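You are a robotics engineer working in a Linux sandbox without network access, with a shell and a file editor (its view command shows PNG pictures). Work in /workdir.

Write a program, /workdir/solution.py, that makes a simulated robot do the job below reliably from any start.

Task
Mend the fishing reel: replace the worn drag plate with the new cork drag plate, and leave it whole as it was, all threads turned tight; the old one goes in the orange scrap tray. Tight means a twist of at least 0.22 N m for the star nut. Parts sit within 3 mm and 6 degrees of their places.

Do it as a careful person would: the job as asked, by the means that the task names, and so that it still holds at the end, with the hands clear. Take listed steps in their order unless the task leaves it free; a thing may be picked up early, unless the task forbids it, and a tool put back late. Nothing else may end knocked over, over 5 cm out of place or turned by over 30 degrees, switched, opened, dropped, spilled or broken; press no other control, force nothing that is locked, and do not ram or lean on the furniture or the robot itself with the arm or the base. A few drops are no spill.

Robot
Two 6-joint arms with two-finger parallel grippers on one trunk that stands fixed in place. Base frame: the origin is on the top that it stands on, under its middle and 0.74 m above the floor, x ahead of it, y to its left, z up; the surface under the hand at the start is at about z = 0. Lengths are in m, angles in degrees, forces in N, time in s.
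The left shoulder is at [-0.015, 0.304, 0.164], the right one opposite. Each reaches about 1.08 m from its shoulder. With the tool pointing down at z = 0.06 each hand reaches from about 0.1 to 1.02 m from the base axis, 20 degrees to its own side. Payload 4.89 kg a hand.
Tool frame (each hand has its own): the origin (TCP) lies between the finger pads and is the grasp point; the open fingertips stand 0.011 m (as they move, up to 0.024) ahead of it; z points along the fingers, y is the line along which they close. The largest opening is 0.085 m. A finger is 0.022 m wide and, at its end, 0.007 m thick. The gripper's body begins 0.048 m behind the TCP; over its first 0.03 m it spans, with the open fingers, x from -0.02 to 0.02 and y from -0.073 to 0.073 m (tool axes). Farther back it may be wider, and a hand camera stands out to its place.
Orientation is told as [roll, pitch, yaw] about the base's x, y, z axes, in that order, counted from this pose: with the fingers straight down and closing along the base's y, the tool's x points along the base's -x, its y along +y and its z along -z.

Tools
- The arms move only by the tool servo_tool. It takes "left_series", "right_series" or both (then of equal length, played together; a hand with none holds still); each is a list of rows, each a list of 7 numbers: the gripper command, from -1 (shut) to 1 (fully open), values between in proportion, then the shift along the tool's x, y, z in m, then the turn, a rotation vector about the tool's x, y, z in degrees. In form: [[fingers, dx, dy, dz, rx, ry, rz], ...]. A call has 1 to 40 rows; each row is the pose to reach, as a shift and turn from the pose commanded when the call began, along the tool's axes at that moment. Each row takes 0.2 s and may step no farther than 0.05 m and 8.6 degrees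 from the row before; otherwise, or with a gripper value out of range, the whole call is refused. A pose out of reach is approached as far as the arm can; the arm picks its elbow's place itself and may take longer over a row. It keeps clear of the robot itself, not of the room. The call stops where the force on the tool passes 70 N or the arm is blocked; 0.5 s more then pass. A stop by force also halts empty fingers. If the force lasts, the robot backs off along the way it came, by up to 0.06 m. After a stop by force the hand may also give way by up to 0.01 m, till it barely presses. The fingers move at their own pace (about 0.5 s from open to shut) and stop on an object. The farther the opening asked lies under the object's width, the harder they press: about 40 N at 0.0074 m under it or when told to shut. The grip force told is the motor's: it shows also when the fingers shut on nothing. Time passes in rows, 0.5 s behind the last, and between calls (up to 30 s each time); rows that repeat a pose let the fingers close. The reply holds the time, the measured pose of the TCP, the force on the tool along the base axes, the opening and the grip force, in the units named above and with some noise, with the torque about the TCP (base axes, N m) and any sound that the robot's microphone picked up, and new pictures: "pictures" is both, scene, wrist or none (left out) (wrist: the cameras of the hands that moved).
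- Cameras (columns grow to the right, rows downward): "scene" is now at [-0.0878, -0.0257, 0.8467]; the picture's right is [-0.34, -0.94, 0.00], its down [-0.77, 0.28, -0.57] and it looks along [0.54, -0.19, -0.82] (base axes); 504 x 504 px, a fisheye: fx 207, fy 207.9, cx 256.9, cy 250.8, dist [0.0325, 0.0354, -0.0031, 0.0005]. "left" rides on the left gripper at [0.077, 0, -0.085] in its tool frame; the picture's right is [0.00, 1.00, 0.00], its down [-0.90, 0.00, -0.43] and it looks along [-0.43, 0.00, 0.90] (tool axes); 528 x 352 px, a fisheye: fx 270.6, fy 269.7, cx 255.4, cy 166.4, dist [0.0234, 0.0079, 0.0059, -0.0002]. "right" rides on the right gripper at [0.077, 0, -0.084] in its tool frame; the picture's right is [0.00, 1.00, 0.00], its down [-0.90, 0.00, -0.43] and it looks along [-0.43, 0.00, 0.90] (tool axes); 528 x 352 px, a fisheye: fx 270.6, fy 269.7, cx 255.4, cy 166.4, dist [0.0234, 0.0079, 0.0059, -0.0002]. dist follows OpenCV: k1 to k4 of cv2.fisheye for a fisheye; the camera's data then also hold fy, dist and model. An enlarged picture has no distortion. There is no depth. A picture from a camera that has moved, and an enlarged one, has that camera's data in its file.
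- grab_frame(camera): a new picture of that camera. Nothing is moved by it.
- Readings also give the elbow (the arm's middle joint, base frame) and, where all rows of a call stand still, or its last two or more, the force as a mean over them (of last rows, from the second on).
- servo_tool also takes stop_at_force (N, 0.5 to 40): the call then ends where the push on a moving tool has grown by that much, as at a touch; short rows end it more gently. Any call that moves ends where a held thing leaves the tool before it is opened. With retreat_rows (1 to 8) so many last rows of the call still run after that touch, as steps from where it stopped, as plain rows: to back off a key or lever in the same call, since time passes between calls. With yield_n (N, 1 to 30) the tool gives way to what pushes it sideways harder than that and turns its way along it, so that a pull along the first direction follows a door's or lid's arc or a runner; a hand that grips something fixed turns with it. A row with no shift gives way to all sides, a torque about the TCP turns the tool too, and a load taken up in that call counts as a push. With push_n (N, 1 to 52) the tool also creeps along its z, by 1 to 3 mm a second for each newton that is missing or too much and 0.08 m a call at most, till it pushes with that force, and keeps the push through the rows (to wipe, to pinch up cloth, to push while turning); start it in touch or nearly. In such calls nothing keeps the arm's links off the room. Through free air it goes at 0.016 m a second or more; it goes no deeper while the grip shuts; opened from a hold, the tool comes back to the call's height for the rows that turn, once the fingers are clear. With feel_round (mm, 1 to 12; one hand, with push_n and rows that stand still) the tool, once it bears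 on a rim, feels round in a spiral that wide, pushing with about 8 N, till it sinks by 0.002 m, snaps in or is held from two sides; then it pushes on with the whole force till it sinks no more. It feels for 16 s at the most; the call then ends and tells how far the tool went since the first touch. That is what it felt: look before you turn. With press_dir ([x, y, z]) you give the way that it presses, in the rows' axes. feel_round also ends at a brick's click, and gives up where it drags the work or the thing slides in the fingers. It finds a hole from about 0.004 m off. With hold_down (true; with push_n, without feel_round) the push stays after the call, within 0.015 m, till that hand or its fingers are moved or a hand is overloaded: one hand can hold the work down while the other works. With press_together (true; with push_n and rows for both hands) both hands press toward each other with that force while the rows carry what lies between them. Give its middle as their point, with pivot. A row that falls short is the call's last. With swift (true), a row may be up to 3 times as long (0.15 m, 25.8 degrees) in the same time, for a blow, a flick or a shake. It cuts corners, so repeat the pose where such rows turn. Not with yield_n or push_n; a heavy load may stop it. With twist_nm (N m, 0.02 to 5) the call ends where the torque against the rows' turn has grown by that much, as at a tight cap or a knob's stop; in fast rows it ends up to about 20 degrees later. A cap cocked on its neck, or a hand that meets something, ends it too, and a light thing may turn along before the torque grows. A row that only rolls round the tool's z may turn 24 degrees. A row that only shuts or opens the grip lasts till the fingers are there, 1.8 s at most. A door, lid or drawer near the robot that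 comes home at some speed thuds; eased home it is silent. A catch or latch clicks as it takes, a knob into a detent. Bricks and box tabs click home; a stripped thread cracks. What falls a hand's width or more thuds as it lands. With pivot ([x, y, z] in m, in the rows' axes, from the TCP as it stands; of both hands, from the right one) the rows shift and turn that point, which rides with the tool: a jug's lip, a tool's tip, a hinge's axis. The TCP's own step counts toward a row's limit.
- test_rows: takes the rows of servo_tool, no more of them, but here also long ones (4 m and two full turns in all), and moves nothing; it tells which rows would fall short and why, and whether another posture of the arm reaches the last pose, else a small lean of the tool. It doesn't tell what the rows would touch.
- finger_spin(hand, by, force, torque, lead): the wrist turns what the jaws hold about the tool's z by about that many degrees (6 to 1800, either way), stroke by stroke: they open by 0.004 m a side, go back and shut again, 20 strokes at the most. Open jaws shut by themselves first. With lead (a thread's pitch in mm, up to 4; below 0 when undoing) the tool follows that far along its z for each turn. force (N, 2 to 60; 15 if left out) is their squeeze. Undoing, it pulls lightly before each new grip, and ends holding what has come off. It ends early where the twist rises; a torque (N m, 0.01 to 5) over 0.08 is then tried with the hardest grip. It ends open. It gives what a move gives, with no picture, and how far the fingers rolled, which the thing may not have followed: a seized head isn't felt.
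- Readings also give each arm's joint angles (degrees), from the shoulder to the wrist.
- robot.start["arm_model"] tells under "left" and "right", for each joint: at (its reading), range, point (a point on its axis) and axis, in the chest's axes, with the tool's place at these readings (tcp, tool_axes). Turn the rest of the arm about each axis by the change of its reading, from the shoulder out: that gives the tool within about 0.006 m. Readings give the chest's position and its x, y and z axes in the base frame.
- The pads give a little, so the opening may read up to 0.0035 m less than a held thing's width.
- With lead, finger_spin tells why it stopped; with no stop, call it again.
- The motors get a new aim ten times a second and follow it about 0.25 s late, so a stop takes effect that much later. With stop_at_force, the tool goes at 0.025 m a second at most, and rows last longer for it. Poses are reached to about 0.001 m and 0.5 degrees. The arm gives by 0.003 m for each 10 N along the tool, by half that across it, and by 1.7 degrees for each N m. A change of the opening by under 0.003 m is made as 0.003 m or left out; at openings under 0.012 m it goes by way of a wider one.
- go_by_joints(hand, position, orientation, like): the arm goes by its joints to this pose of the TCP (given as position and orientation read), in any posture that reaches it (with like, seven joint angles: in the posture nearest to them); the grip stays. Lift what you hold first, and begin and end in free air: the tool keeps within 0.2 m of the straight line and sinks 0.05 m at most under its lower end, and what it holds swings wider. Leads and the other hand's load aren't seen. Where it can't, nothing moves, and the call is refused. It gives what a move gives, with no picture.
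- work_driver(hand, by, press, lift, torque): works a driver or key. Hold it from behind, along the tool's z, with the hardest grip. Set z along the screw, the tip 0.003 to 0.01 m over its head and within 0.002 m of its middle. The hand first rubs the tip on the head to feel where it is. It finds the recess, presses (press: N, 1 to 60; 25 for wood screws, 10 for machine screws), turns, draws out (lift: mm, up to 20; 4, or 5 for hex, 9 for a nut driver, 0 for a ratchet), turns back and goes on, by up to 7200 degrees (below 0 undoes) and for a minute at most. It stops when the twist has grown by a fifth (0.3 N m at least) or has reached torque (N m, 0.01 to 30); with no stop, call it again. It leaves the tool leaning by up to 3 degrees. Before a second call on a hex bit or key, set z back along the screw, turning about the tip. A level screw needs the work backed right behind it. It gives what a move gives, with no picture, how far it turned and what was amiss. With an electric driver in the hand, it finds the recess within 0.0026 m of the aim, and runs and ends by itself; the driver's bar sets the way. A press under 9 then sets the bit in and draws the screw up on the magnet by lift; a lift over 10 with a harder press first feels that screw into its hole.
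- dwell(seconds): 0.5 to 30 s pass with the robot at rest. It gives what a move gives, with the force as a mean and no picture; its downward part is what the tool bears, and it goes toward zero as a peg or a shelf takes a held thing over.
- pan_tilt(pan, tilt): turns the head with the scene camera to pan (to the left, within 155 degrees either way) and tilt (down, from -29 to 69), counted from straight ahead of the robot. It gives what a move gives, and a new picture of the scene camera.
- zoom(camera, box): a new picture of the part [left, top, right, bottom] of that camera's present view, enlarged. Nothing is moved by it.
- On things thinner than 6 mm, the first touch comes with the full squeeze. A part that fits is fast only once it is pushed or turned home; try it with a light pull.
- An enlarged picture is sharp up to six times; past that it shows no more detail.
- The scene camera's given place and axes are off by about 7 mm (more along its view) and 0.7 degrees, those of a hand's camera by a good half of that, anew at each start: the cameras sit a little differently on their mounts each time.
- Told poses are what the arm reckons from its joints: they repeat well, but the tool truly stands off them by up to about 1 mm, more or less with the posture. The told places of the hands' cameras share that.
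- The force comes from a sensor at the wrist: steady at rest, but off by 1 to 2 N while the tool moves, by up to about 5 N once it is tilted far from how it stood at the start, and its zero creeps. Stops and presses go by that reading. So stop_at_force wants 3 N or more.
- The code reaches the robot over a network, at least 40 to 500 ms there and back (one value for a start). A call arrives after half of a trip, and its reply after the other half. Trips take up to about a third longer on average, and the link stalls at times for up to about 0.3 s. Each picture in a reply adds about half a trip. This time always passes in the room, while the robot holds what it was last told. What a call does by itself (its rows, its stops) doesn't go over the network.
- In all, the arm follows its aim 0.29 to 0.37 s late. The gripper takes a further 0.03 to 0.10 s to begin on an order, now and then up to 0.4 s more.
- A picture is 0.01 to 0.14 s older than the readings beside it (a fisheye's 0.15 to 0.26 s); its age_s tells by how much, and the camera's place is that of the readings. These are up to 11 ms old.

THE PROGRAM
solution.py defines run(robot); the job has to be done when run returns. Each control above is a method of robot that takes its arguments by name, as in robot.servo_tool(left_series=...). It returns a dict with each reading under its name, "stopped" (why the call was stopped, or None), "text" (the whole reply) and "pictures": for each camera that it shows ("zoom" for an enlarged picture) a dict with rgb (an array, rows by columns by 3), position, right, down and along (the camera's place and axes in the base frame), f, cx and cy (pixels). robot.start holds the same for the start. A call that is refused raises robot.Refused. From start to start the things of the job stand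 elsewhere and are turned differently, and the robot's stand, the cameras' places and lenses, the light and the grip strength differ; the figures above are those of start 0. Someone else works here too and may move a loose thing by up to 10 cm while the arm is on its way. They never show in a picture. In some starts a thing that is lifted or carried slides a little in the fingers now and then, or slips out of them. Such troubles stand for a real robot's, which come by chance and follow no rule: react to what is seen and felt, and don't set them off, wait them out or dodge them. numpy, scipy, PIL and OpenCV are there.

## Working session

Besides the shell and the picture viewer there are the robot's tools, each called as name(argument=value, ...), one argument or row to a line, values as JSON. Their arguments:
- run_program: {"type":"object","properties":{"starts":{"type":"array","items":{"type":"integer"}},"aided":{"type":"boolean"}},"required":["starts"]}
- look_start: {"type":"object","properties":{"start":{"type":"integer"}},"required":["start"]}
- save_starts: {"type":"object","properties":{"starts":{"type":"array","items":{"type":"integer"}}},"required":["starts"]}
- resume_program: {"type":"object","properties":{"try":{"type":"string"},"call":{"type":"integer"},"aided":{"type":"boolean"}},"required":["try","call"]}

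Start 0 reads:
t: 0.0
left_position: [0.5572, -0.0641, 0.3172]
left_orientation: [0.0, 0.0, 0.0]
left_ft_force: [0.0, 0.0, 0.0]
left_ft_torque: [0.0, 0.0, 0.0]
left_grip_width: 0.0852
left_finger_force: 0.1
left_joint angles: [33.1, 26.5, 0.0, 61.4, 87.8, 90.0, 33.1]
left_elbow: [0.215, 0.3109, 0.545]
right_position: [0.4528, -0.5102, 0.3776]
right_orientation: [0.0, 0.0, 0.0]
right_ft_force: [0.0, 0.0, 0.0]
right_ft_torque: [0.0, 0.0, 0.0]
right_grip_width: 0.0852
right_finger_force: 0.1
right_joint angles: [-32.4, -14.9, 0.0, 98.4, 83.4, 90.0, -32.4]
right_elbow: [-0.0291, -0.3551, 0.575]
chest position: [0.0001, 0.0, 0.1641]
chest axes: [[1.0, 0.0002, 0.0], [-0.0002, 1.0, 0.0], [0.0, 0.0, 1.0]]
head pan, tilt: [-19.6, 55.2]
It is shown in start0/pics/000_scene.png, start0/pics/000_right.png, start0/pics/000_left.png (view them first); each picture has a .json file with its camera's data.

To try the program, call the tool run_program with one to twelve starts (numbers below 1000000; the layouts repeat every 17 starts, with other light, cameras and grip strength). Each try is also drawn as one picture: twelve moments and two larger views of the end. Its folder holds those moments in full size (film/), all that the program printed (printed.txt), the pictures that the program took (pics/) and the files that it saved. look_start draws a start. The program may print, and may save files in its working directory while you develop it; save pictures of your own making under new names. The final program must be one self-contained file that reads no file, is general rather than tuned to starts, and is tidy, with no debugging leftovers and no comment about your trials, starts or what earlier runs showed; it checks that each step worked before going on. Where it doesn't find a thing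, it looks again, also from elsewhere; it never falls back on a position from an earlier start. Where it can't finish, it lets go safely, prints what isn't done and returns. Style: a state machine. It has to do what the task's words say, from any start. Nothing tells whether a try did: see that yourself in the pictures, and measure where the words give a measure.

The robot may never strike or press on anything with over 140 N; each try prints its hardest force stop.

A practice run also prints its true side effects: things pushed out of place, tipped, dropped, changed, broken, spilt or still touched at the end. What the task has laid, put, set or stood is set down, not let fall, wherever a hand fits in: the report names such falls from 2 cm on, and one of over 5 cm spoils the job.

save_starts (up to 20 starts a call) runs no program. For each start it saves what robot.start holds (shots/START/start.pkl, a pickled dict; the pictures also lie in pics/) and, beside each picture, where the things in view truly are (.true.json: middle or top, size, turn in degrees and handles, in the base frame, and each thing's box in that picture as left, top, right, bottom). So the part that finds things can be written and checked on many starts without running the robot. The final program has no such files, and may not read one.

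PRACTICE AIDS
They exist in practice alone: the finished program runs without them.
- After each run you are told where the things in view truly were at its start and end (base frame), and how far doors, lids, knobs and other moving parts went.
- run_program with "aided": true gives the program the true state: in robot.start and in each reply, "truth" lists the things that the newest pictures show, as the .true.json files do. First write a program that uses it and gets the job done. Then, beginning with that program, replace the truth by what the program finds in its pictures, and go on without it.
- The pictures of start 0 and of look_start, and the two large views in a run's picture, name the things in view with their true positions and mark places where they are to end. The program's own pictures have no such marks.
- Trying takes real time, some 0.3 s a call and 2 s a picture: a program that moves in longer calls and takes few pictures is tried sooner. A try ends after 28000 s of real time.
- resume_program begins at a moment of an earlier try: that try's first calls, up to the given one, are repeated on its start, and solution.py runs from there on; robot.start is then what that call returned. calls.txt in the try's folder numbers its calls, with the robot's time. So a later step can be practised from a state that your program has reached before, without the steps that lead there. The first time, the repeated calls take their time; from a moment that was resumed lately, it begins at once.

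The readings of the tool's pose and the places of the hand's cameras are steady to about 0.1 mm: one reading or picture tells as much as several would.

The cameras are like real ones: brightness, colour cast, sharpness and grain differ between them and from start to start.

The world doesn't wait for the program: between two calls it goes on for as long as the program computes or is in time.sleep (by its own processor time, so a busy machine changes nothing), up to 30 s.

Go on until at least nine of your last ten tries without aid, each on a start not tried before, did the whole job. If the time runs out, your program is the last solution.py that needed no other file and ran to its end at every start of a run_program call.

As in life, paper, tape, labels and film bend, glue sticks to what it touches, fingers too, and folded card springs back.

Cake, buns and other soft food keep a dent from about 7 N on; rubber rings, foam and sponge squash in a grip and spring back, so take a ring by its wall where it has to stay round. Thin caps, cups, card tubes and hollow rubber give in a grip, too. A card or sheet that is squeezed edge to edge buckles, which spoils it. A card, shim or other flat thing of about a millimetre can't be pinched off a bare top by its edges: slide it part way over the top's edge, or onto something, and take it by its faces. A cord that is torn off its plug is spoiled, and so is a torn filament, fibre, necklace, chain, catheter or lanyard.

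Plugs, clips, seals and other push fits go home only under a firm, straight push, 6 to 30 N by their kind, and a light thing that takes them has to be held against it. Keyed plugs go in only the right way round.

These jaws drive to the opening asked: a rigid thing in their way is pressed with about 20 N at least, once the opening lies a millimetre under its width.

```bash
cd /workdir; ls -laR . | head -50; for f in start0/pics/*.json; do echo $f; cat $f; echo; done; nproc; free -g; python3 -V
```

```text
.:
total 16
drwxr-xr-x  4 agent agent 4096 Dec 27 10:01 .
drwxr-xr-x 22 root  root  4096 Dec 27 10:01 ..
drwxr-xr-x  2 agent agent 4096 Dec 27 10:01 pics
drwxr-xr-x  3 agent agent 4096 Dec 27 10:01 start0

./pics:
total 8
drwxr-xr-x 2 agent agent 4096 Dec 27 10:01 .
drwxr-xr-x 4 agent agent 4096 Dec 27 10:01 ..

./start0:
total 12
drwxr-xr-x 3 agent agent 4096 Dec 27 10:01 .
drwxr-xr-x 4 agent agent 4096 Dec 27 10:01 ..
drwxr-xr-x 2 agent agent 4096 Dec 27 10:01 pics

./start0/pics:
total 980
drwxr-xr-x 2 agent agent   4096 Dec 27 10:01 .
drwxr-xr-x 3 agent agent   4096 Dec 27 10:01 ..
-rw-r--r-- 1 agent agent    270 Jan  1  1970 000_left.json
-rw-r--r-- 1 agent agent 283555 Jan  1  1970 000_left.png
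-rw-r--r-- 1 agent agent    271 Jan  1  1970 000_right.json
-rw-r--r-- 1 agent agent 250902 Jan  1  1970 000_right.png
-rw-r--r-- 1 agent agent    276 Jan  1  1970 000_scene.json
-rw-r--r-- 1 agent agent 439333 Jan  1  1970 000_scene.png
start0/pics/000_left.json
{"position": [0.4793, -0.0645, 0.4026], "right": [-0.0016, 1.0, 0.0011], "down": [0.9024, 0.0011, 0.431], "along": [0.431, 0.0017, -0.9024], "f": 270.6, "cx": 255.4, "cy": 166.4, "fy": 269.7, "dist": [0.0234, 0.0079, 0.0059, -0.0002], "model": "fisheye", "age_s": 0.185}
start0/pics/000_right.json
{"position": [0.3765, -0.5113, 0.461], "right": [-0.0012, 1.0, 0.0015], "down": [0.9023, 0.0004, 0.4312], "along": [0.4312, 0.0018, -0.9023], "f": 270.6, "cx": 255.4, "cy": 166.4, "fy": 269.7, "dist": [0.0234, 0.0079, 0.0059, -0.0002], "model": "fisheye", "age_s": 0.205}
start0/pics/000_scene.json
{"position": [-0.0878, -0.0257, 0.8467], "right": [-0.3351, -0.9422, 0.0], "down": [-0.7733, 0.275, -0.5712], "along": [0.5382, -0.1914, -0.8208], "f": 207.0, "cx": 256.9, "cy": 250.8, "fy": 207.9, "dist": [0.0325, 0.0354, -0.0031, 0.0005], "model": "fisheye", "age_s": 0.196}
2
               total        used        free      shared  buff/cache   available
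Mem:               3           0           3           0           0           3
Swap:              0           0           0
Python 3.13.15
```

View /workdir/start0/pics/000_scene.png

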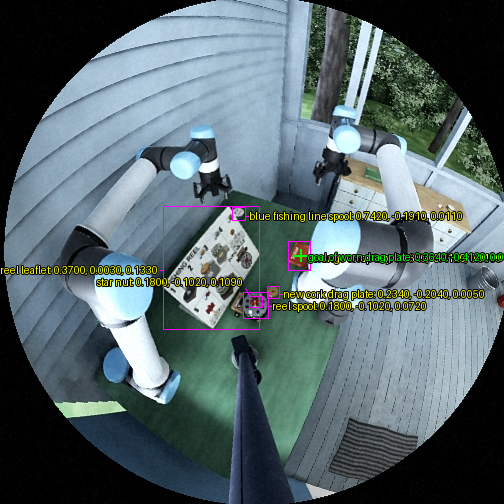

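View /workdir/start0/pics/000_right.png

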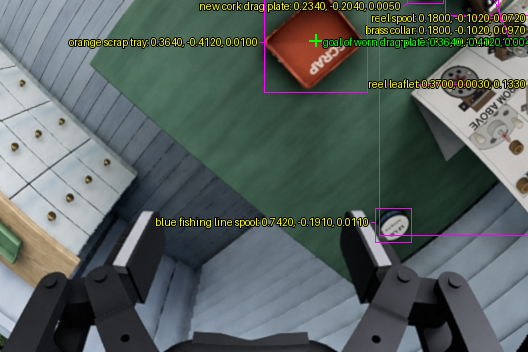

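View /workdir/start0/pics/000_left.png

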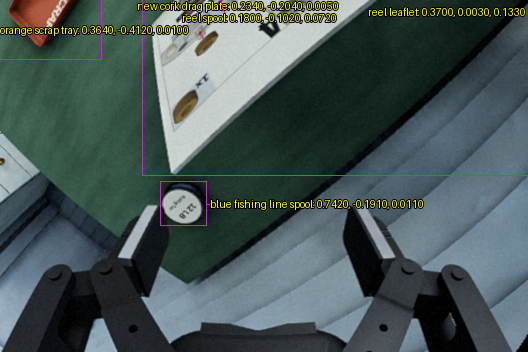

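save_starts(
  starts=[0,1,2,3,4,5,6,7,8,9,10,11,12,13,14,15,16],
)

```text
shots/0: start.pkl, pics/000_scene.true.json, pics/000_right.true.json, pics/000_left.true.json
shots/1: start.pkl, pics/000_scene.true.json, pics/000_right.true.json, pics/000_left.true.json
shots/2: start.pkl, pics/000_scene.true.json, pics/000_right.true.json, pics/000_left.true.json
shots/3: start.pkl, pics/000_scene.true.json, pics/000_right.true.json, pics/000_left.true.json
shots/4: start.pkl, pics/000_scene.true.json, pics/000_right.true.json, pics/000_left.true.json
shots/5: start.pkl, pics/000_scene.true.json, pics/000_right.true.json, pics/000_left.true.json
shots/6: start.pkl, pics/000_scene.true.json, pics/000_right.true.json, pics/000_left.true.json
shots/7: start.pkl, pics/000_scene.true.json, pics/000_right.true.json, pics/000_left.true.json
shots/8: start.pkl, pics/000_scene.true.json, pics/000_right.true.json, pics/000_left.true.json
shots/9: start.pkl, pics/000_scene.true.json, pics/000_right.true.json, pics/000_left.true.json
shots/10: start.pkl, pics/000_scene.true.json, pics/000_right.true.json, pics/000_left.true.json
shots/11: start.pkl, pics/000_scene.true.json, pics/000_right.true.json, pics/000_left.true.json
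shots/12: start.pkl, pics/000_scene.true.json, pics/000_right.true.json, pics/000_left.true.json
shots/13: start.pkl, pics/000_scene.true.json, pics/000_right.true.json, pics/000_left.true.json
shots/14: start.pkl, pics/000_scene.true.json, pics/000_right.true.json, pics/000_left.true.json
shots/15: start.pkl, pics/000_scene.true.json, pics/000_right.true.json, pics/000_left.true.json
shots/16: start.pkl, pics/000_scene.true.json, pics/000_right.true.json, pics/000_left.true.json
```

look_start(
  start=1,
)

```text
t: 0.0
left_position: [0.3886, -0.0078, 0.3758]
left_orientation: [0.0, 0.0, 0.0]
left_ft_force: [0.0, 0.0, 0.0]
left_ft_torque: [0.0, 0.0, 0.0]
left_grip_width: 0.0851
left_finger_force: 0.0
left_joint angles: [38.1, 4.2, 0.0, 81.4, 85.6, 90.0, 38.1]
left_elbow: [0.08, 0.3949, 0.5881]
right_position: [0.47, -0.5036, 0.3586]
right_orientation: [-0.1, -0.1, 0.1]
right_ft_force: [0.0, 0.0, 0.0]
right_ft_torque: [0.0, 0.0, 0.0]
right_grip_width: 0.0851
right_finger_force: 0.0
right_joint angles: [-30.2, -13.0, 0.0, 99.7, 86.8, 90.0, -30.3]
right_elbow: [-0.0191, -0.366, 0.578]
chest position: [0.0001, 0.0, 0.1638]
chest axes: [[1.0, 0.0002, 0.0], [-0.0002, 1.0, 0.0], [0.0, 0.0, 1.0]]
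head pan, tilt: [-74.3, 68.8]
pictures: runs/002_start1/pics/000_scene.png, runs/002_start1/pics/000_right.png, runs/002_start1/pics/000_left.png
```

```bash
cd /workdir; cat shots/0/pics/000_scene.true.json; echo; cat shots/1/pics/000_scene.true.json; echo; python3 -c "
import pickle
d=pickle.load(open('shots/0/start.pkl','rb'))
for k,v in d.items():
    if k=='pictures':
        for c,p in v.items(): print(c,{a:(b if a!='rgb' else b.shape) for a,b in p.items()})
    else: print(k,v)
"; pip list 2>/dev/null
```

```text
{"time_s": 0.0, "things": [{"name": "new cork drag plate", "centre": [0.234, -0.204, 0.005], "size": [0.052, 0.052, 0.009], "yaw": 114.0, "tilt": 0, "foot_top_z": [0.0, 0.009], "box": [267, 286, 279, 298]}, {"name": "reel spool", "centre": [0.18, -0.102, 0.072], "size": [0.1, 0.1, 0.047], "yaw": -45.0, "tilt": 0, "foot_top_z": [0.049, 0.096], "box": [243, 292, 268, 318]}, {"name": "brass collar", "centre": [0.18, -0.102, 0.097], "size": [0.022, 0.022, 0.012], "yaw": -45.0, "tilt": 0, "foot_top_z": [0.091, 0.103]}, {"name": "star nut", "centre": [0.18, -0.102, 0.109], "size": [0.046, 0.044, 0.012], "yaw": -45.0, "tilt": 0, "foot_top_z": [0.103, 0.115], "box": [249, 296, 262, 307]}, {"name": "scrap", "top": [0.364, -0.412, 0.004], "size": [0.124, 0.104], "yaw": -47.0}, {"name": "reel leaflet", "centre": [0.37, 0.003, 0.133], "size": [0.42, 0.193, 0.265], "yaw": -47.0, "tilt": 0, "foot_top_z": [0.0, 0.265], "box": [163, 206, 259, 329]}, {"name": "blue fishing line spool", "centre": [0.742, -0.191, 0.011], "size": [0.08, 0.08, 0.022], "yaw": -45.0, "tilt": 0, "foot_top_z": [0.0, 0.022], "box": [232, 207, 245, 220]}, {"name": "orange scrap tray", "centre": [0.364, -0.412, 0.01], "size": [0.13, 0.11, 0.02], "yaw": -47.0, "tilt": 0, "foot_top_z": [0.0, 0.02],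 "box": [288, 241, 310, 270]}]}
{"time_s": 0.0, "things": [{"name": "new cork drag plate", "centre": [0.166, -0.323, 0.005], "size": [0.052, 0.052, 0.009], "yaw": 158.0, "tilt": 0, "foot_top_z": [0.0, 0.009]}, {"name": "reel spool", "centre": [0.251, -0.173, 0.072], "size": [0.1, 0.1, 0.047], "yaw": -45.0, "tilt": 0, "foot_top_z": [0.049, 0.096], "box": [159, 255, 184, 282]}, {"name": "brass collar", "centre": [0.251, -0.173, 0.097], "size": [0.022, 0.022, 0.012], "yaw": -45.0, "tilt": 0, "foot_top_z": [0.091, 0.103]}, {"name": "star nut", "centre": [0.251, -0.173, 0.109], "size": [0.046, 0.044, 0.012], "yaw": -45.0, "tilt": 0, "foot_top_z": [0.103, 0.115], "box": [162, 260, 173, 270]}, {"name": "scrap", "top": [0.473, -0.453, 0.004], "size": [0.124, 0.104], "yaw": -31.0}, {"name": "reel leaflet", "centre": [0.427, 0.029, 0.133], "size": [0.42, 0.193, 0.265], "yaw": -34.0, "tilt": 0, "foot_top_z": [0.0, 0.265], "box": [66, 254, 172, 366]}, {"name": "orange scrap tray", "centre": [0.473, -0.453, 0.01], "size": [0.13, 0.11, 0.02], "yaw": -31.0, "tilt": 0, "foot_top_z": [0.0, 0.02], "box": [147, 201, 165, 222]}]}
stopped None
text t: 0.0
left_position: [0.5572, -0.0641, 0.3172]
left_orientation: [0.0, 0.0, 0.0]
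left_ft_force: [0.0, 0.0, 0.0]
left_ft_torque: [0.0, 0.0, 0.0]
left_grip_width: 0.0852
left_finger_force: 0.1
left_joint angles: [33.1, 26.5, 0.0, 61.4, 87.8, 90.0, 33.1]
left_elbow: [0.215, 0.3109, 0.545]
right_position: [0.4528, -0.5102, 0.3776]
right_orientation: [0.0, 0.0, 0.0]
right_ft_force: [0.0, 0.0, 0.0]
right_ft_torque: [0.0, 0.0, 0.0]
right_grip_width: 0.0852
right_finger_force: 0.1
right_joint angles: [-32.4, -14.9, 0.0, 98.4, 83.4, 90.0, -32.4]
right_elbow: [-0.0291, -0.3551, 0.575]
chest position: [0.0001, 0.0, 0.1641]
chest axes: [[1.0, 0.0002, 0.0], [-0.0002, 1.0, 0.0], [0.0, 0.0, 1.0]]
head pan, tilt: [-19.6, 55.2]
t 0.0
left_position [0.5572, -0.0641, 0.3172]
left_orientation [0.0, 0.0, 0.0]
left_ft_force [0.0, 0.0, 0.0]
left_ft_torque [0.0, 0.0, 0.0]
left_grip_width 0.0852
left_finger_force 0.1
left_joint angles [33.1, 26.5, 0.0, 61.4, 87.8, 90.0, 33.1]
left_elbow [0.215, 0.3109, 0.545]
right_position [0.4528, -0.5102, 0.3776]
right_orientation [0.0, 0.0, 0.0]
right_ft_force [0.0, 0.0, 0.0]
right_ft_torque [0.0, 0.0, 0.0]
right_grip_width 0.0852
right_finger_force 0.1
right_joint angles [-32.4, -14.9, 0.0, 98.4, 83.4, 90.0, -32.4]
right_elbow [-0.0291, -0.3551, 0.575]
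chest position [0.0001, 0.0, 0.1641]
chest axes [[1.0, 0.0002, 0.0], [-0.0002, 1.0, 0.0], [0.0, 0.0, 1.0]]
head pan, tilt [-19.6, 55.2]
scene {'position': array([-0.0878, -0.0257,  0.8467]), 'right': array([-0.3351, -0.9422,  0.    ]), 'down': array([-0.7733,  0.275 , -0.5712]), 'along': array([ 0.5382, -0.1914, -0.8208]), 'f': 207.0, 'cx': 256.9, 'cy': 250.8, 'fy': 207.9, 'dist': array([ 0.0325,  0.0354, -0.0031,  0.0005]), 'model': 'fisheye', 'age_s': 0.196, 'rgb': (504, 504, 3)}
right {'position': array([ 0.3765, -0.5113,  0.461 ]), 'right': array([-0.0012,  1.    ,  0.0015]), 'down': array([9.023e-01, 4.000e-04, 4.312e-01]), 'along': array([ 0.4312,  0.0018, -0.9023]), 'f': 270.6, 'cx': 255.4, 'cy': 166.4, 'fy': 269.7, 'dist': array([ 0.0234,  0.0079,  0.0059, -0.0002]), 'model': 'fisheye', 'age_s': 0.205, 'rgb': (352, 528, 3)}
left {'position': array([ 0.4793, -0.0645,  0.4026]), 'right': array([-0.0016,  1.    ,  0.0011]), 'down': array([0.9024, 0.0011, 0.431 ]), 'along': array([ 0.431 ,  0.0017, -0.9024]), 'f': 270.6, 'cx': 255.4, 'cy': 166.4, 'fy': 269.7, 'dist': array([ 0.0234,  0.0079,  0.0059, -0.0002]), 'model': 'fisheye', 'age_s': 0.185, 'rgb': (352, 528, 3)}
arm_model {'left': {'at': [33.11, 26.45, 0.0, 61.38, 87.83, 89.99, 33.13], 'range': [[-170.0, 170.0], [-95.0, 112.0], [0.0, 0.0], [2.0, 164.0], [-66.0, 273.0], [-170.0, 170.0], [-175.0, 175.0]], 'point': [[0.06, 0.42, 0.0], [-0.0154, 0.3044, 0.0], [-0.0154, 0.3044, 0.0], [0.2148, 0.3107, 0.3805], [0.5429, 0.0968, 0.3954], [0.4735, -0.0096, 0.3954], [0.5573, -0.0643, 0.2954]], 'axis': [[0.0, 0.0, -1.0], [0.5462, 0.8376, 0.0], [0.0, 0.0, 0.0], [0.5462, 0.8376, 0.0], [-0.5462, -0.8376, 0.0], [0.8377, -0.5462, 0.0], [0.0002, 0.0002, 1.0]], 'slides': [False, False, False, False, False, False, False], 'tcp':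 [0.5572, -0.0643, 0.1533], 'tool_axes': [[-1.0, -0.0003, 0.0002], [-0.0003, 1.0, -0.0002], [-0.0002, -0.0002, -1.0]]}, 'right': {'at': [-32.39, -14.92, 0.0, 98.36, 83.43, 89.99, -32.37], 'range': [[-170.0, 170.0], [-95.0, 112.0], [0.0, 0.0], [2.0, 164.0], [-66.0, 273.0], [-170.0, 170.0], [-175.0, 175.0]], 'point': [[0.06, -0.42, 0.0], [0.1339, -0.3035, 0.0], [0.1339, -0.3035, 0.0], [-0.0286, -0.3555, 0.4107], [0.3002, -0.5641, 0.4555], [0.3682, -0.4569, 0.4555], [0.4527, -0.5104, 0.3554]], 'axis': [[0.0, 0.0, 1.0], [0.5357, 0.8444, 0.0], [0.0, 0.0, 0.0], [0.5357, 0.8444, 0.0], [-0.5357, -0.8444, 0.0], [-0.8444, 0.5357, 0.0002], [0.0, 0.0003, -1.0]], 'slides': [False, False, False, False, False, False, False], 'tcp': [0.4527, -0.5104, 0.2134], 'tool_axes': [[-1.0, 0.0003, 0.0], [0.0003, 1.0, 0.0003], [0.0, 0.0003, -1.0]]}}
```

View /workdir/runs/002_start1/pics/000_scene.png

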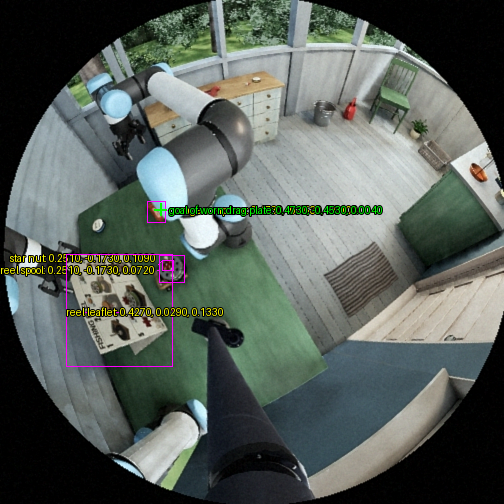

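```bash
cd /workdir; python3 -c "
import pickle,json
for s in range(17):
    d=pickle.load(open(f'shots/{s}/start.pkl','rb'))
    print('== start',s,'L',d['left_position'],'R',d['right_position'],d['head pan, tilt'],d['chest position'], 'cam',d['pictures']['scene']['position'])
    seen={}
    for c in ['scene','left','right']:
        for t in json.load(open(f'shots/{s}/pics/000_{c}.true.json'))['things']:
            seen.setdefault(t['name'],t)
    for n,t in sorted(seen.items()): print('   ',n,t.get('centre',t.get('top')),t['size'],t['yaw'],t.get('foot_top_z'))
"
```

```text
== start 0 L [0.5572, -0.0641, 0.3172] R [0.4528, -0.5102, 0.3776] [-19.6, 55.2] [0.0001, 0.0, 0.1641] cam [-0.0878 -0.0257  0.8467]
    blue fishing line spool [0.742, -0.191, 0.011] [0.08, 0.08, 0.022] -45.0 [0.0, 0.022]
    brass collar [0.18, -0.102, 0.097] [0.022, 0.022, 0.012] -45.0 [0.091, 0.103]
    new cork drag plate [0.234, -0.204, 0.005] [0.052, 0.052, 0.009] 114.0 [0.0, 0.009]
    orange scrap tray [0.364, -0.412, 0.01] [0.13, 0.11, 0.02] -47.0 [0.0, 0.02]
    reel leaflet [0.37, 0.003, 0.133] [0.42, 0.193, 0.265] -47.0 [0.0, 0.265]
    reel spool [0.18, -0.102, 0.072] [0.1, 0.1, 0.047] -45.0 [0.049, 0.096]
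    scrap [0.364, -0.412, 0.004] [0.124, 0.104] -47.0 None
    star nut [0.18, -0.102, 0.109] [0.046, 0.044, 0.012] -45.0 [0.103, 0.115]
== start 1 L [0.3886, -0.0078, 0.3758] R [0.47, -0.5036, 0.3586] [-74.3, 68.8] [0.0001, 0.0, 0.1638] cam [-0.1441 -0.0567  0.8306]
    brass collar [0.251, -0.173, 0.097] [0.022, 0.022, 0.012] -45.0 [0.091, 0.103]
    new cork drag plate [0.166, -0.323, 0.005] [0.052, 0.052, 0.009] 158.0 [0.0, 0.009]
    orange scrap tray [0.473, -0.453, 0.01] [0.13, 0.11, 0.02] -31.0 [0.0, 0.02]
    reel leaflet [0.427, 0.029, 0.133] [0.42, 0.193, 0.265] -34.0 [0.0, 0.265]
    reel spool [0.251, -0.173, 0.072] [0.1, 0.1, 0.047] -45.0 [0.049, 0.096]
    scrap [0.473, -0.453, 0.004] [0.124, 0.104] -31.0 None
    star nut [0.251, -0.173, 0.109] [0.046, 0.044, 0.012] -45.0 [0.103, 0.115]
== start 2 L [0.4679, -0.0797, 0.3818] R [0.6532, -0.2817, 0.2713] [-25.4, 68.8] [0.0001, -0.0001, 0.1639] cam [-0.1068 -0.0252  0.8306]
    blue fishing line spool [0.813, -0.262, 0.011] [0.08, 0.08, 0.022] -45.0 [0.0, 0.022]
    brass collar [0.251, -0.173, 0.097] [0.022, 0.022, 0.012] -45.0 [0.091, 0.103]
    new cork drag plate [0.21, -0.312, 0.005] [0.052, 0.052, 0.009] -141.0 [0.0, 0.009]
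    orange scrap tray [0.45, -0.386, 0.01] [0.13, 0.11, 0.02] -51.0 [0.0, 0.02]
    reel leaflet [0.472, 0.055, 0.133] [0.42, 0.193, 0.265] -31.0 [0.0, 0.265]
    reel spool [0.251, -0.173, 0.072] [0.1, 0.1, 0.047] -45.0 [0.049, 0.096]
    scrap [0.45, -0.386, 0.004] [0.124, 0.104] -51.0 None
    star nut [0.251, -0.173, 0.109] [0.046, 0.044, 0.012] -45.0 [0.103, 0.115]
== start 3 L [0.4676, -0.0824, 0.3677] R [0.3924, -0.4702, 0.36] [-41.9, 68.8] [0.0002, -0.0001, 0.164] cam [-0.1162 -0.0394  0.8306]
    brass collar [0.251, -0.173, 0.097] [0.022, 0.022, 0.012] -45.0 [0.091, 0.103]
    new cork drag plate [0.242, -0.333, 0.005] [0.052, 0.052, 0.009] -58.0 [0.0, 0.009]
    orange scrap tray [0.566, -0.314, 0.01] [0.13, 0.11, 0.02] -30.0 [0.0, 0.02]
    reel leaflet [0.511, 0.038, 0.133] [0.42, 0.193, 0.265] -46.0 [0.0, 0.265]
    reel spool [0.251, -0.173, 0.072] [0.1, 0.1, 0.047] -45.0 [0.049, 0.096]
    scrap [0.566, -0.314, 0.004] [0.124, 0.104] -30.0 None
    star nut [0.251, -0.173, 0.109] [0.046, 0.044, 0.012] -45.0 [0.103, 0.115]
== start 4 L [0.4723, -0.054, 0.3935] R [0.3719, -0.5452, 0.3739] [-25.0, 68.8] [0.0001, -0.0001, 0.1637] cam [-0.1066 -0.0249  0.8306]
    brass collar [0.18, -0.102, 0.097] [0.022, 0.022, 0.012] -45.0 [0.091, 0.103]
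    new cork drag plate [0.074, -0.278, 0.005] [0.052, 0.052, 0.009] -114.0 [0.0, 0.009]
    orange scrap tray [0.307, -0.201, 0.01] [0.13, 0.11, 0.02] -89.0 [0.0, 0.02]
    reel leaflet [0.39, 0.008, 0.133] [0.42, 0.193, 0.265] -42.0 [0.0, 0.265]
    reel spool [0.18, -0.102, 0.072] [0.1, 0.1, 0.047] -45.0 [0.049, 0.096]
    scrap [0.307, -0.201, 0.004] [0.124, 0.104] -89.0 None
    star nut [0.18, -0.102, 0.109] [0.046, 0.044, 0.012] -45.0 [0.103, 0.115]
== start 5 L [0.3852, -0.0497, 0.3208] R [0.4966, -0.514, 0.3857] [-13.3, 68.8] [-0.0001, 0.0, 0.164] cam [-0.1027 -0.0136  0.8306]
    brass collar [0.18, -0.102, 0.097] [0.022, 0.022, 0.012] -45.0 [0.091, 0.103]
    new cork drag plate [0.209, -0.178, 0.005] [0.052, 0.052, 0.009] 154.0 [0.0, 0.009]
    orange scrap tray [0.332, -0.334, 0.01] [0.13, 0.11, 0.02] -157.0 [0.0, 0.02]
    reel leaflet [0.362, 0.034, 0.133] [0.42, 0.193, 0.265] -50.0 [0.0, 0.265]
    reel spool [0.18, -0.102, 0.072] [0.1, 0.1, 0.047] -45.0 [0.049, 0.096]
    scrap [0.332, -0.334, 0.004] [0.124, 0.104] -157.0 None
    star nut [0.18, -0.102, 0.109] [0.046, 0.044, 0.012] -45.0 [0.103, 0.115]
== start 6 L [0.3873, -0.0304, 0.3402] R [0.4939, -0.5702, 0.323] [-60.2, 51.1] [0.0, 0.0, 0.164] cam [-0.1196 -0.0703  0.8523]
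    blue fishing line spool [0.64, -0.56, 0.011] [0.08, 0.08, 0.022] -90.0 [0.0, 0.022]
    brass collar [0.305, -0.1, 0.097] [0.022, 0.022, 0.012] -90.0 [0.091, 0.103]
    new cork drag plate [0.255, -0.245, 0.005] [0.052, 0.052, 0.009] -8.0 [0.0, 0.009]
    orange scrap tray [0.425, -0.449, 0.01] [0.13, 0.11, 0.02] -85.0 [0.0, 0.02]
    reel leaflet [0.616, -0.103, 0.133] [0.42, 0.193, 0.265] -103.0 [0.0, 0.265]
    reel spool [0.305, -0.1, 0.072] [0.1, 0.1, 0.047] -90.0 [0.049, 0.096]
    scrap [0.425, -0.449, 0.004] [0.124, 0.104] -85.0 None
    star nut [0.305, -0.1, 0.109] [0.046, 0.044, 0.012] -90.0 [0.103, 0.115]
== start 7 L [0.3865, -0.0363, 0.3414] R [0.4275, -0.4745, 0.3934] [2.3, 50.4] [-0.0, -0.0001, 0.1639] cam [-0.0783  0.0032  0.8533]
    brass collar [0.251, -0.173, 0.097] [0.022, 0.022, 0.012] -45.0 [0.091, 0.103]
    new cork drag plate [0.182, -0.325, 0.005] [0.052, 0.052, 0.009] 142.0 [0.0, 0.009]
    orange scrap tray [0.461, -0.292, 0.01] [0.13, 0.11, 0.02] -129.0 [0.0, 0.02]
    reel leaflet [0.529, -0.001, 0.133] [0.42, 0.193, 0.265] -43.0 [0.0, 0.265]
    reel spool [0.251, -0.173, 0.072] [0.1, 0.1, 0.047] -45.0 [0.049, 0.096]
    scrap [0.461, -0.292, 0.004] [0.124, 0.104] -129.0 None
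    star nut [0.251, -0.173, 0.109] [0.046, 0.044, 0.012] -45.0 [0.103, 0.115]
== start 8 L [0.4665, -0.0865, 0.3227] R [0.5112, -0.5771, 0.3502] [-70.5, 68.8] [0.0001, -0.0001, 0.164] cam [-0.1403 -0.0555  0.8306]
    blue fishing line spool [0.742, -0.191, 0.011] [0.08, 0.08, 0.022] -45.0 [0.0, 0.022]
    brass collar [0.18, -0.102, 0.097] [0.022, 0.022, 0.012] -45.0 [0.091, 0.103]
    new cork drag plate [0.091, -0.048, 0.005] [0.052, 0.052, 0.009] -162.0 [0.0, 0.009]
    orange scrap tray [0.262, -0.331, 0.01] [0.13, 0.11, 0.02] 47.0 [0.0, 0.02]
    reel leaflet [0.308, 0.075, 0.133] [0.42, 0.193, 0.265] -36.0 [0.0, 0.265]
    reel spool [0.18, -0.102, 0.072] [0.1, 0.1, 0.047] -45.0 [0.049, 0.096]
    scrap [0.262, -0.331, 0.004] [0.124, 0.104] 47.0 None
    star nut [0.18, -0.102, 0.109] [0.046, 0.044, 0.012] -45.0 [0.103, 0.115]
== start 9 L [0.3842, -0.0589, 0.3492] R [0.379, -0.4567, 0.3245] [-20.1, 45.1] [0.0001, 0.0, 0.1639] cam [-0.0783 -0.0299  0.8611]
    blue fishing line spool [0.64, -0.61, 0.011] [0.08, 0.08, 0.022] -90.0 [0.0, 0.022]
    brass collar [0.305, -0.15, 0.097] [0.022, 0.022, 0.012] -90.0 [0.091, 0.103]
    new cork drag plate [0.239, -0.23, 0.005] [0.052, 0.052, 0.009] -173.0 [0.0, 0.009]
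    orange scrap tray [0.369, -0.412, 0.01] [0.13, 0.11, 0.02] -152.0 [0.0, 0.02]
    reel leaflet [0.639, -0.18, 0.133] [0.42, 0.193, 0.265] -89.0 [0.0, 0.265]
    reel spool [0.305, -0.15, 0.072] [0.1, 0.1, 0.047] -90.0 [0.049, 0.096]
    scrap [0.369, -0.412, 0.004] [0.124, 0.104] -152.0 None
    star nut [0.305, -0.15, 0.109] [0.046, 0.044, 0.012] -90.0 [0.103, 0.115]
== start 10 L [0.388, -0.015, 0.3537] R [0.4881, -0.5274, 0.3451] [17.6, 63.8] [0.0001, -0.0, 0.1639] cam [-0.0973  0.0198  0.8359]
    blue fishing line spool [0.64, -0.61, 0.011] [0.08, 0.08, 0.022] -90.0 [0.0, 0.022]
    brass collar [0.305, -0.15, 0.097] [0.022, 0.022, 0.012] -90.0 [0.091, 0.103]
    new cork drag plate [0.355, -0.026, 0.005] [0.052, 0.052, 0.009] 111.0 [0.0, 0.009]
    reel leaflet [0.588, -0.167, 0.133] [0.42, 0.193, 0.265] -99.0 [0.0, 0.265]
    reel spool [0.305, -0.15, 0.072] [0.1, 0.1, 0.047] -90.0 [0.049, 0.096]
    scrap [0.251, -0.287, 0.004] [0.124, 0.104] 172.0 None
    star nut [0.305, -0.15, 0.109] [0.046, 0.044, 0.012] -90.0 [0.103, 0.115]
== start 11 L [0.5608, -0.0138, 0.3024] R [0.5334, -0.56, 0.3549] [-11.9, 53.7] [-0.0001, -0.0001, 0.1639] cam [-0.0834 -0.0161  0.8486]
    brass collar [0.251, -0.173, 0.097] [0.022, 0.022, 0.012] -45.0 [0.091, 0.103]
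    new cork drag plate [0.166, -0.28, 0.005] [0.052, 0.052, 0.009] 26.0 [0.0, 0.009]
    reel leaflet [0.508, 0.049, 0.133] [0.42, 0.193, 0.265] -48.0 [0.0, 0.265]
    reel spool [0.251, -0.173, 0.072] [0.1, 0.1, 0.047] -45.0 [0.049, 0.096]
    scrap [0.245, -0.386, 0.004] [0.124, 0.104] 151.0 None
    star nut [0.251, -0.173, 0.109] [0.046, 0.044, 0.012] -45.0 [0.103, 0.115]
== start 12 L [0.4657, -0.0931, 0.3334] R [0.4716, -0.5963, 0.3632] [-42.6, 41.1] [0.0, -0.0001, 0.1641] cam [-0.0934 -0.0612  0.8673]
    blue fishing line spool [0.64, -0.61, 0.011] [0.08, 0.08, 0.022] -90.0 [0.0, 0.022]
    brass collar [0.305, -0.15, 0.097] [0.022, 0.022, 0.012] -90.0 [0.091, 0.103]
    new cork drag plate [0.13, -0.276, 0.005] [0.052, 0.052, 0.009] 10.0 [0.0, 0.009]
    orange scrap tray [0.321, -0.354, 0.01] [0.13, 0.11, 0.02] -94.0 [0.0, 0.02]
    reel leaflet [0.617, -0.034, 0.133] [0.42, 0.193, 0.265] -95.0 [0.0, 0.265]
    reel spool [0.305, -0.15, 0.072] [0.1, 0.1, 0.047] -90.0 [0.049, 0.096]
    scrap [0.321, -0.354, 0.004] [0.124, 0.104] -94.0 None
    star nut [0.305, -0.15, 0.109] [0.046, 0.044, 0.012] -90.0 [0.103, 0.115]
== start 13 L [0.3844, -0.0562, 0.3272] R [0.3884, -0.588, 0.3978] [-28.0, 68.8] [0.0, 0.0001, 0.164] cam [-0.108  -0.0276  0.8306]
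    brass collar [0.305, -0.15, 0.097] [0.022, 0.022, 0.012] -90.0 [0.091, 0.103]
    new cork drag plate [0.282, -0.245, 0.005] [0.052, 0.052, 0.009] -86.0 [0.0, 0.009]
    orange scrap tray [0.118, -0.213, 0.01] [0.13, 0.11, 0.02] -27.0 [0.0, 0.02]
    reel leaflet [0.647, -0.122, 0.133] [0.42, 0.193, 0.265] -85.0 [0.0, 0.265]
    reel spool [0.305, -0.15, 0.072] [0.1, 0.1, 0.047] -90.0 [0.049, 0.096]
    scrap [0.118, -0.213, 0.004] [0.124, 0.104] -27.0 None
    star nut [0.305, -0.15, 0.109] [0.046, 0.044, 0.012] -90.0 [0.103, 0.115]
== start 14 L [0.3885, -0.0143, 0.3696] R [0.4539, -0.5682, 0.3857] [-50.5, 51.7] [-0.0, -0.0001, 0.1638] cam [-0.1088 -0.0621  0.8515]
    brass collar [0.18, -0.102, 0.097] [0.022, 0.022, 0.012] -45.0 [0.091, 0.103]
    new cork drag plate [0.101, -0.207, 0.005] [0.052, 0.052, 0.009] -109.0 [0.0, 0.009]
    orange scrap tray [0.311, -0.188, 0.01] [0.13, 0.11, 0.02] 113.0 [0.0, 0.02]
    reel leaflet [0.363, 0.068, 0.133] [0.42, 0.193, 0.265] -44.0 [0.0, 0.265]
    reel spool [0.18, -0.102, 0.072] [0.1, 0.1, 0.047] -45.0 [0.049, 0.096]
    scrap [0.311, -0.188, 0.004] [0.124, 0.104] 113.0 None
    star nut [0.18, -0.102, 0.109] [0.046, 0.044, 0.012] -45.0 [0.103, 0.115]
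== start 15 L [0.3842, -0.0579, 0.2971] R [0.4115, -0.6267, 0.3888] [4.9, 54.3] [-0.0, -0.0, 0.164] cam [-0.0828  0.0066  0.8478]
    brass collar [0.18, -0.102, 0.097] [0.022, 0.022, 0.012] -45.0 [0.091, 0.103]
    new cork drag plate [0.374, -0.213, 0.005] [0.052, 0.052, 0.009] -74.0 [0.0, 0.009]
    orange scrap tray [0.218, -0.322, 0.01] [0.13, 0.11, 0.02] 0.0 [0.0, 0.02]
    reel leaflet [0.421, -0.029, 0.133] [0.42, 0.193, 0.265] -47.0 [0.0, 0.265]
    reel spool [0.18, -0.102, 0.072] [0.1, 0.1, 0.047] -45.0 [0.049, 0.096]
    scrap [0.218, -0.322, 0.004] [0.124, 0.104] 0.0 None
    star nut [0.18, -0.102, 0.109] [0.046, 0.044, 0.012] -45.0 [0.103, 0.115]
== start 16 L [0.388, -0.021, 0.3739] R [0.5125, -0.6261, 0.323] [-27.4, 40.6] [-0.0, 0.0002, 0.164] cam [-0.0794 -0.0417  0.8681]
    blue fishing line spool [0.64, -0.61, 0.011] [0.08, 0.08, 0.022] -90.0 [0.0, 0.022]
    brass collar [0.305, -0.15, 0.097] [0.022, 0.022, 0.012] -90.0 [0.091, 0.103]
    new cork drag plate [0.198, -0.337, 0.005] [0.052, 0.052, 0.009] -119.0 [0.0, 0.009]
    orange scrap tray [0.332, -0.506, 0.01] [0.13, 0.11, 0.02] -86.0 [0.0, 0.02]
    reel leaflet [0.576, -0.243, 0.133] [0.42, 0.193, 0.265] -103.0 [0.0, 0.265]
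    reel spool [0.305, -0.15, 0.072] [0.1, 0.1, 0.047] -90.0 [0.049, 0.096]
    scrap [0.332, -0.506, 0.004] [0.124, 0.104] -86.0 None
    star nut [0.305, -0.15, 0.109] [0.046, 0.044, 0.012] -90.0 [0.103, 0.115]
```

```bash
cd /workdir; python3 -c "
import pickle,numpy as np
from PIL import Image
ims=[pickle.load(open(f'shots/{s}/start.pkl','rb'))['pictures']['scene']['rgb'] for s in range(17)]
ims.append(ims[0]*0)
for k in range(2):
    rows=[np.hstack(ims[k*9+r*3:k*9+r*3+3]) for r in range(3)]
    Image.fromarray(np.vstack(rows)).save(f'pics/scenes{k}.png')
"
```

```text
(no output)
```

View /workdir/pics/scenes0.png

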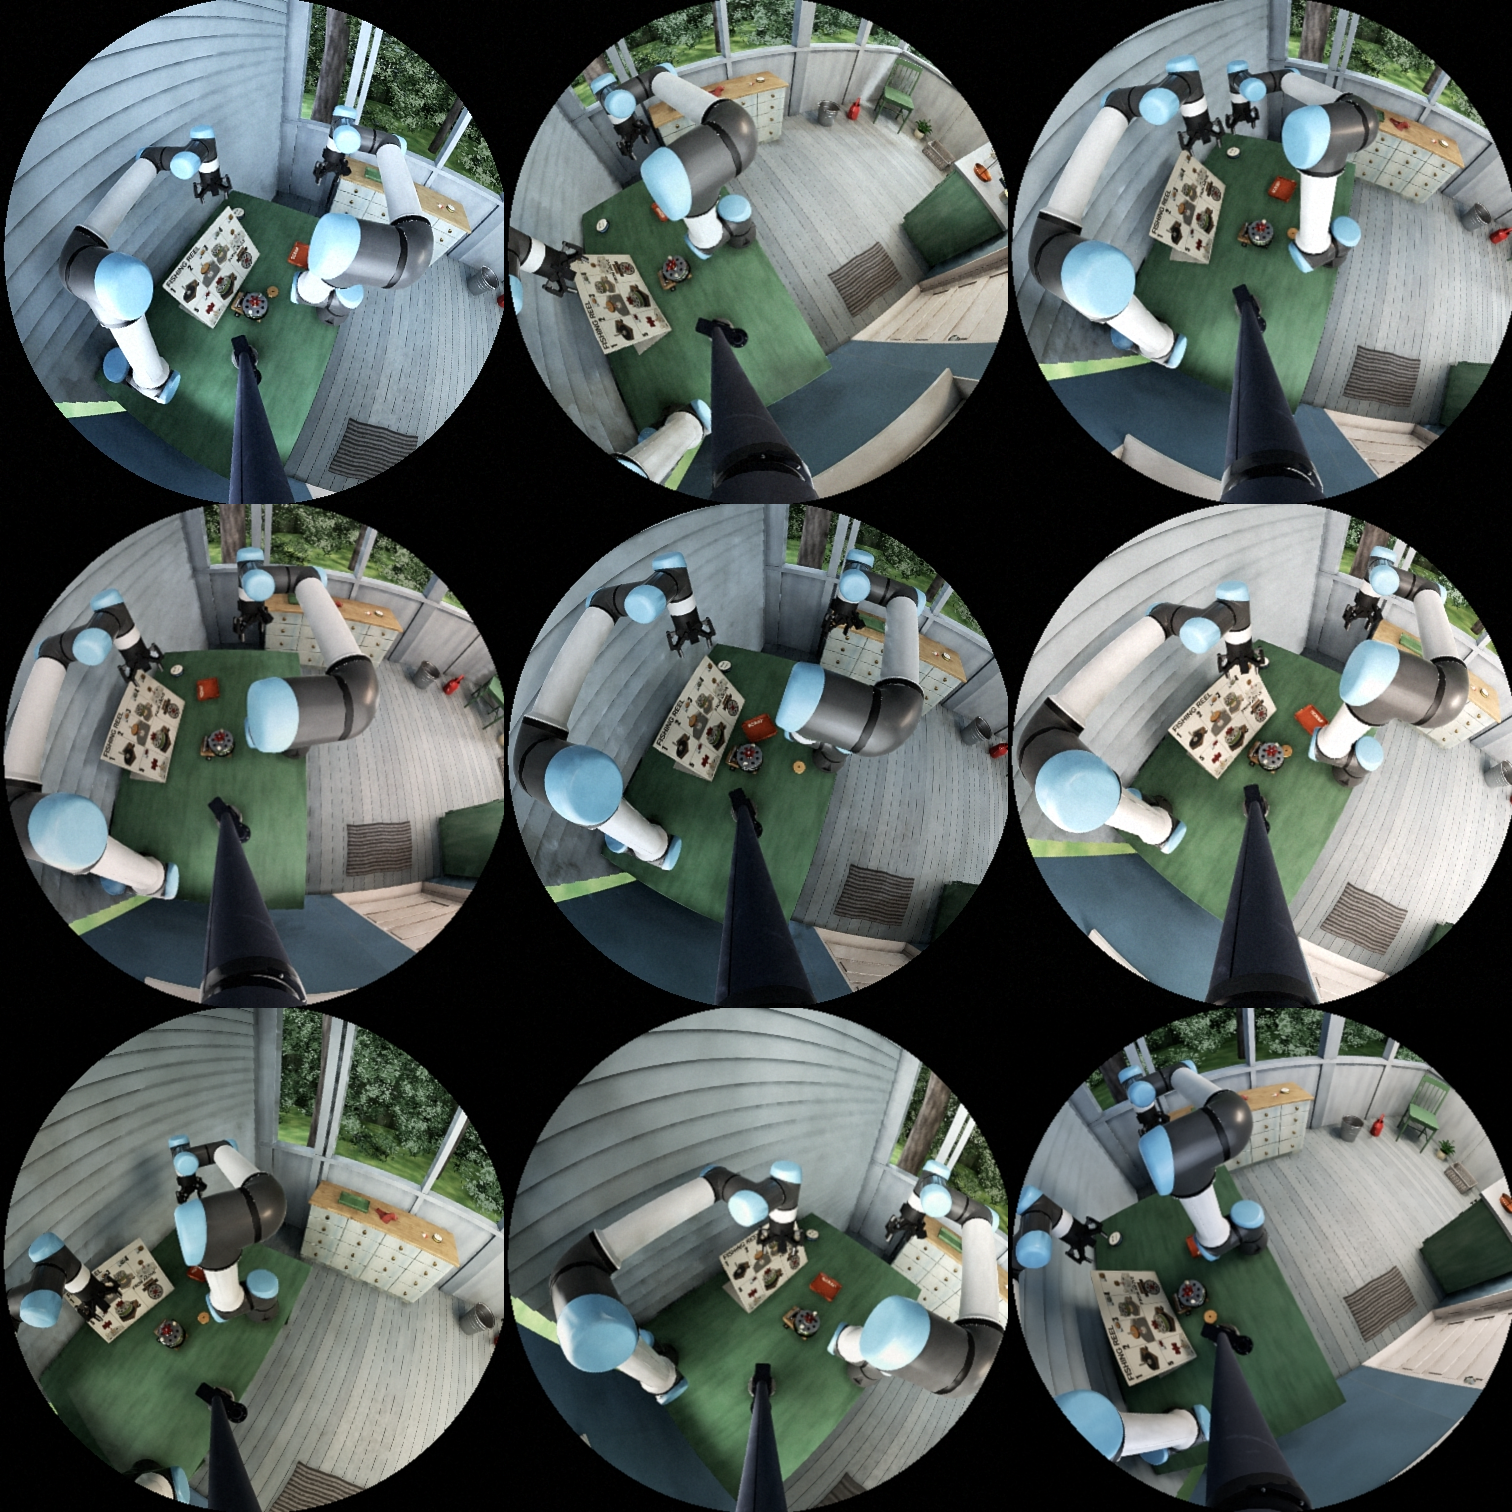

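```bash
cd /workdir; cat > solution.py <<'EOF'
import numpy as np
def run(robot):
    print(robot.start.get('truth'))
    r=robot.zoom(camera='scene',box=[158,200,268,330]); print(r['text'])
    p=r['pictures']['zoom']; print({k:(v if k!='rgb' else v.shape) for k,v in p.items()})
    r=robot.zoom(camera='scene',box=[225,270,295,340]); print(r['text'])
    r=robot.zoom(camera='scene',box=[158,250,240,332]); print(r['text'])
    r=robot.zoom(camera='scene',box=[185,205,267,287]); print(r['text'])
EOF
```

```text
(no output)
```

run_program(
  starts=[0],
  aided=true,
)

```text
start 0: the program ran to its end; ended at 1 s after 4 calls; force stops 0; side effects: none; picture: runs/003_start0/film.png
truly, at the start (base frame, m): new cork drag plate middle [0.234, -0.204, 0.005], turned 114.0 degrees; reel spool middle [0.18, -0.102, 0.072], turned -45.0 degrees; brass collar middle [0.18, -0.102, 0.097], turned -45.0 degrees; star nut middle [0.18, -0.102, 0.109], turned -45.0 degrees; scrap top [0.364, -0.412, 0.004], turned -47.0 degrees; reel leaflet middle [0.37, 0.003, 0.133], turned -47.0 degrees; blue fishing line spool middle [0.742, -0.191, 0.011], turned -45.0 degrees; orange scrap tray middle [0.364, -0.412, 0.01], turned -47.0 degrees
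truly, at the end (base frame, m): new cork drag plate middle [0.234, -0.204, 0.005], turned 114.0 degrees; reel spool middle [0.18, -0.102, 0.072], turned -45.0 degrees; brass collar middle [0.18, -0.102, 0.097], turned -45.0 degrees; star nut middle [0.18, -0.102, 0.109], turned -45.0 degrees; scrap top [0.364, -0.412, 0.004], turned -47.0 degrees; reel leaflet middle [0.37, 0.003, 0.133], turned -47.0 degrees; blue fishing line spool middle [0.742, -0.191, 0.011], turned -45.0 degrees; orange scrap tray middle [0.364, -0.412, 0.01], turned -47.0 degrees
[{'name': 'new cork drag plate', 'centre': [0.234, -0.204, 0.005], 'size': [0.052, 0.052, 0.009], 'yaw': 114.0, 'tilt': 0, 'foot_top_z': [0.0, 0.009]}, {'name': 'reel spool', 'centre': [0.18, -0.102, 0.072], 'size': [0.1, 0.1, 0.047], 'yaw': -45.0, 'tilt': 0, 'foot_top_z': [0.049, 0.096]}, {'name': 'brass collar', 'centre': [0.18, -0.102, 0.097], 'size': [0.022, 0.022, 0.012], 'yaw': -45.0, 'tilt': 0, 'foot_top_z': [0.091, 0.103]}, {'name': 'star nut', 'centre': [0.18, -0.102, 0.109], 'size': [0.046, 0.044, 0.012], 'yaw': -45.0, 'tilt': 0, 'foot_top_z': [0.103, 0.115]}, {'name': 'scrap', 'top': [0.364, -0.412, 0.004], 'size': [0.124, 0.104], 'yaw': -47.0}, {'name': 'reel leaflet', 'centre': [0.37, 0.003, 0.133], 'size': [0.42, 0.193, 0.265], 'yaw': -47.0, 'tilt': 0, 'foot_top_z': [0.0, 0.265]}, {'name': 'blue fishing line spool', 'centre': [0.742, -0.191, 0.011], 'size': [0.08, 0.08, 0.022], 'yaw': -45.0, 'tilt': 0, 'foot_top_z': [0.0, 0.022]}, {'name': 'orange scrap tray', 'centre': [0.364, -0.412, 0.01], 'size': [0.13, 0.11, 0.02], 'yaw': -47.0, 'tilt': 0, 'foot_top_z': [0.0, 0.02]}]
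3.50 times; it has an f, cx and cy of its own
{'position': array([-0.0878, -0.0257,  0.8467]), 'right': array([-0.3353, -0.9421,  0.    ]), 'down': array([-0.7733,  0.2752, -0.5712]), 'along': array([ 0.5382, -0.1915, -0.8208]), 'f': 725.5, 'cx': 426.3, 'cy': 193.5, 'age_s': 0.192, 'rgb': (504, 504, 3)}
6.65 times; it has an f, cx and cy of its own
5.34 times; it has an f, cx and cy of its own
5.86 times; it has an f, cx and cy of its own
```

```bash
cd /workdir; ls -R runs/003_start0; cat runs/003_start0/calls.txt; python3 -c "
from PIL import Image; import numpy as np,glob
fs=sorted(glob.glob('runs/003_start0/pics/*zoom*.png'))
ims=[np.array(Image.open(f).convert('RGB').resize((756,756),Image.LANCZOS)) for f in fs]
Image.fromarray(np.vstack([np.hstack(ims[:2]),np.hstack(ims[2:])])).save('pics/z.png')"
```

```text
runs/003_start0:
calls.txt
film
film.png
pics
printed.txt
solution.py

runs/003_start0/film:
00_0s.png
01_0s.png
02_0s.png
03_0s.png
04_0s.png
05_0s.png
06_1s.png
07_1s.png
08_1s.png
09_1s.png
10_1s.png
11_1s.png

runs/003_start0/pics:
000_left.json
000_left.png
000_right.json
000_right.png
000_scene.json
000_scene.png
001_zoom.json
001_zoom.png
002_zoom.json
002_zoom.png
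003_zoom.json
003_zoom.png
004_zoom.json
004_zoom.png
1 0.1 s zoom
2 0.4 s zoom
3 0.7 s zoom
4 1.0 s zoom
```

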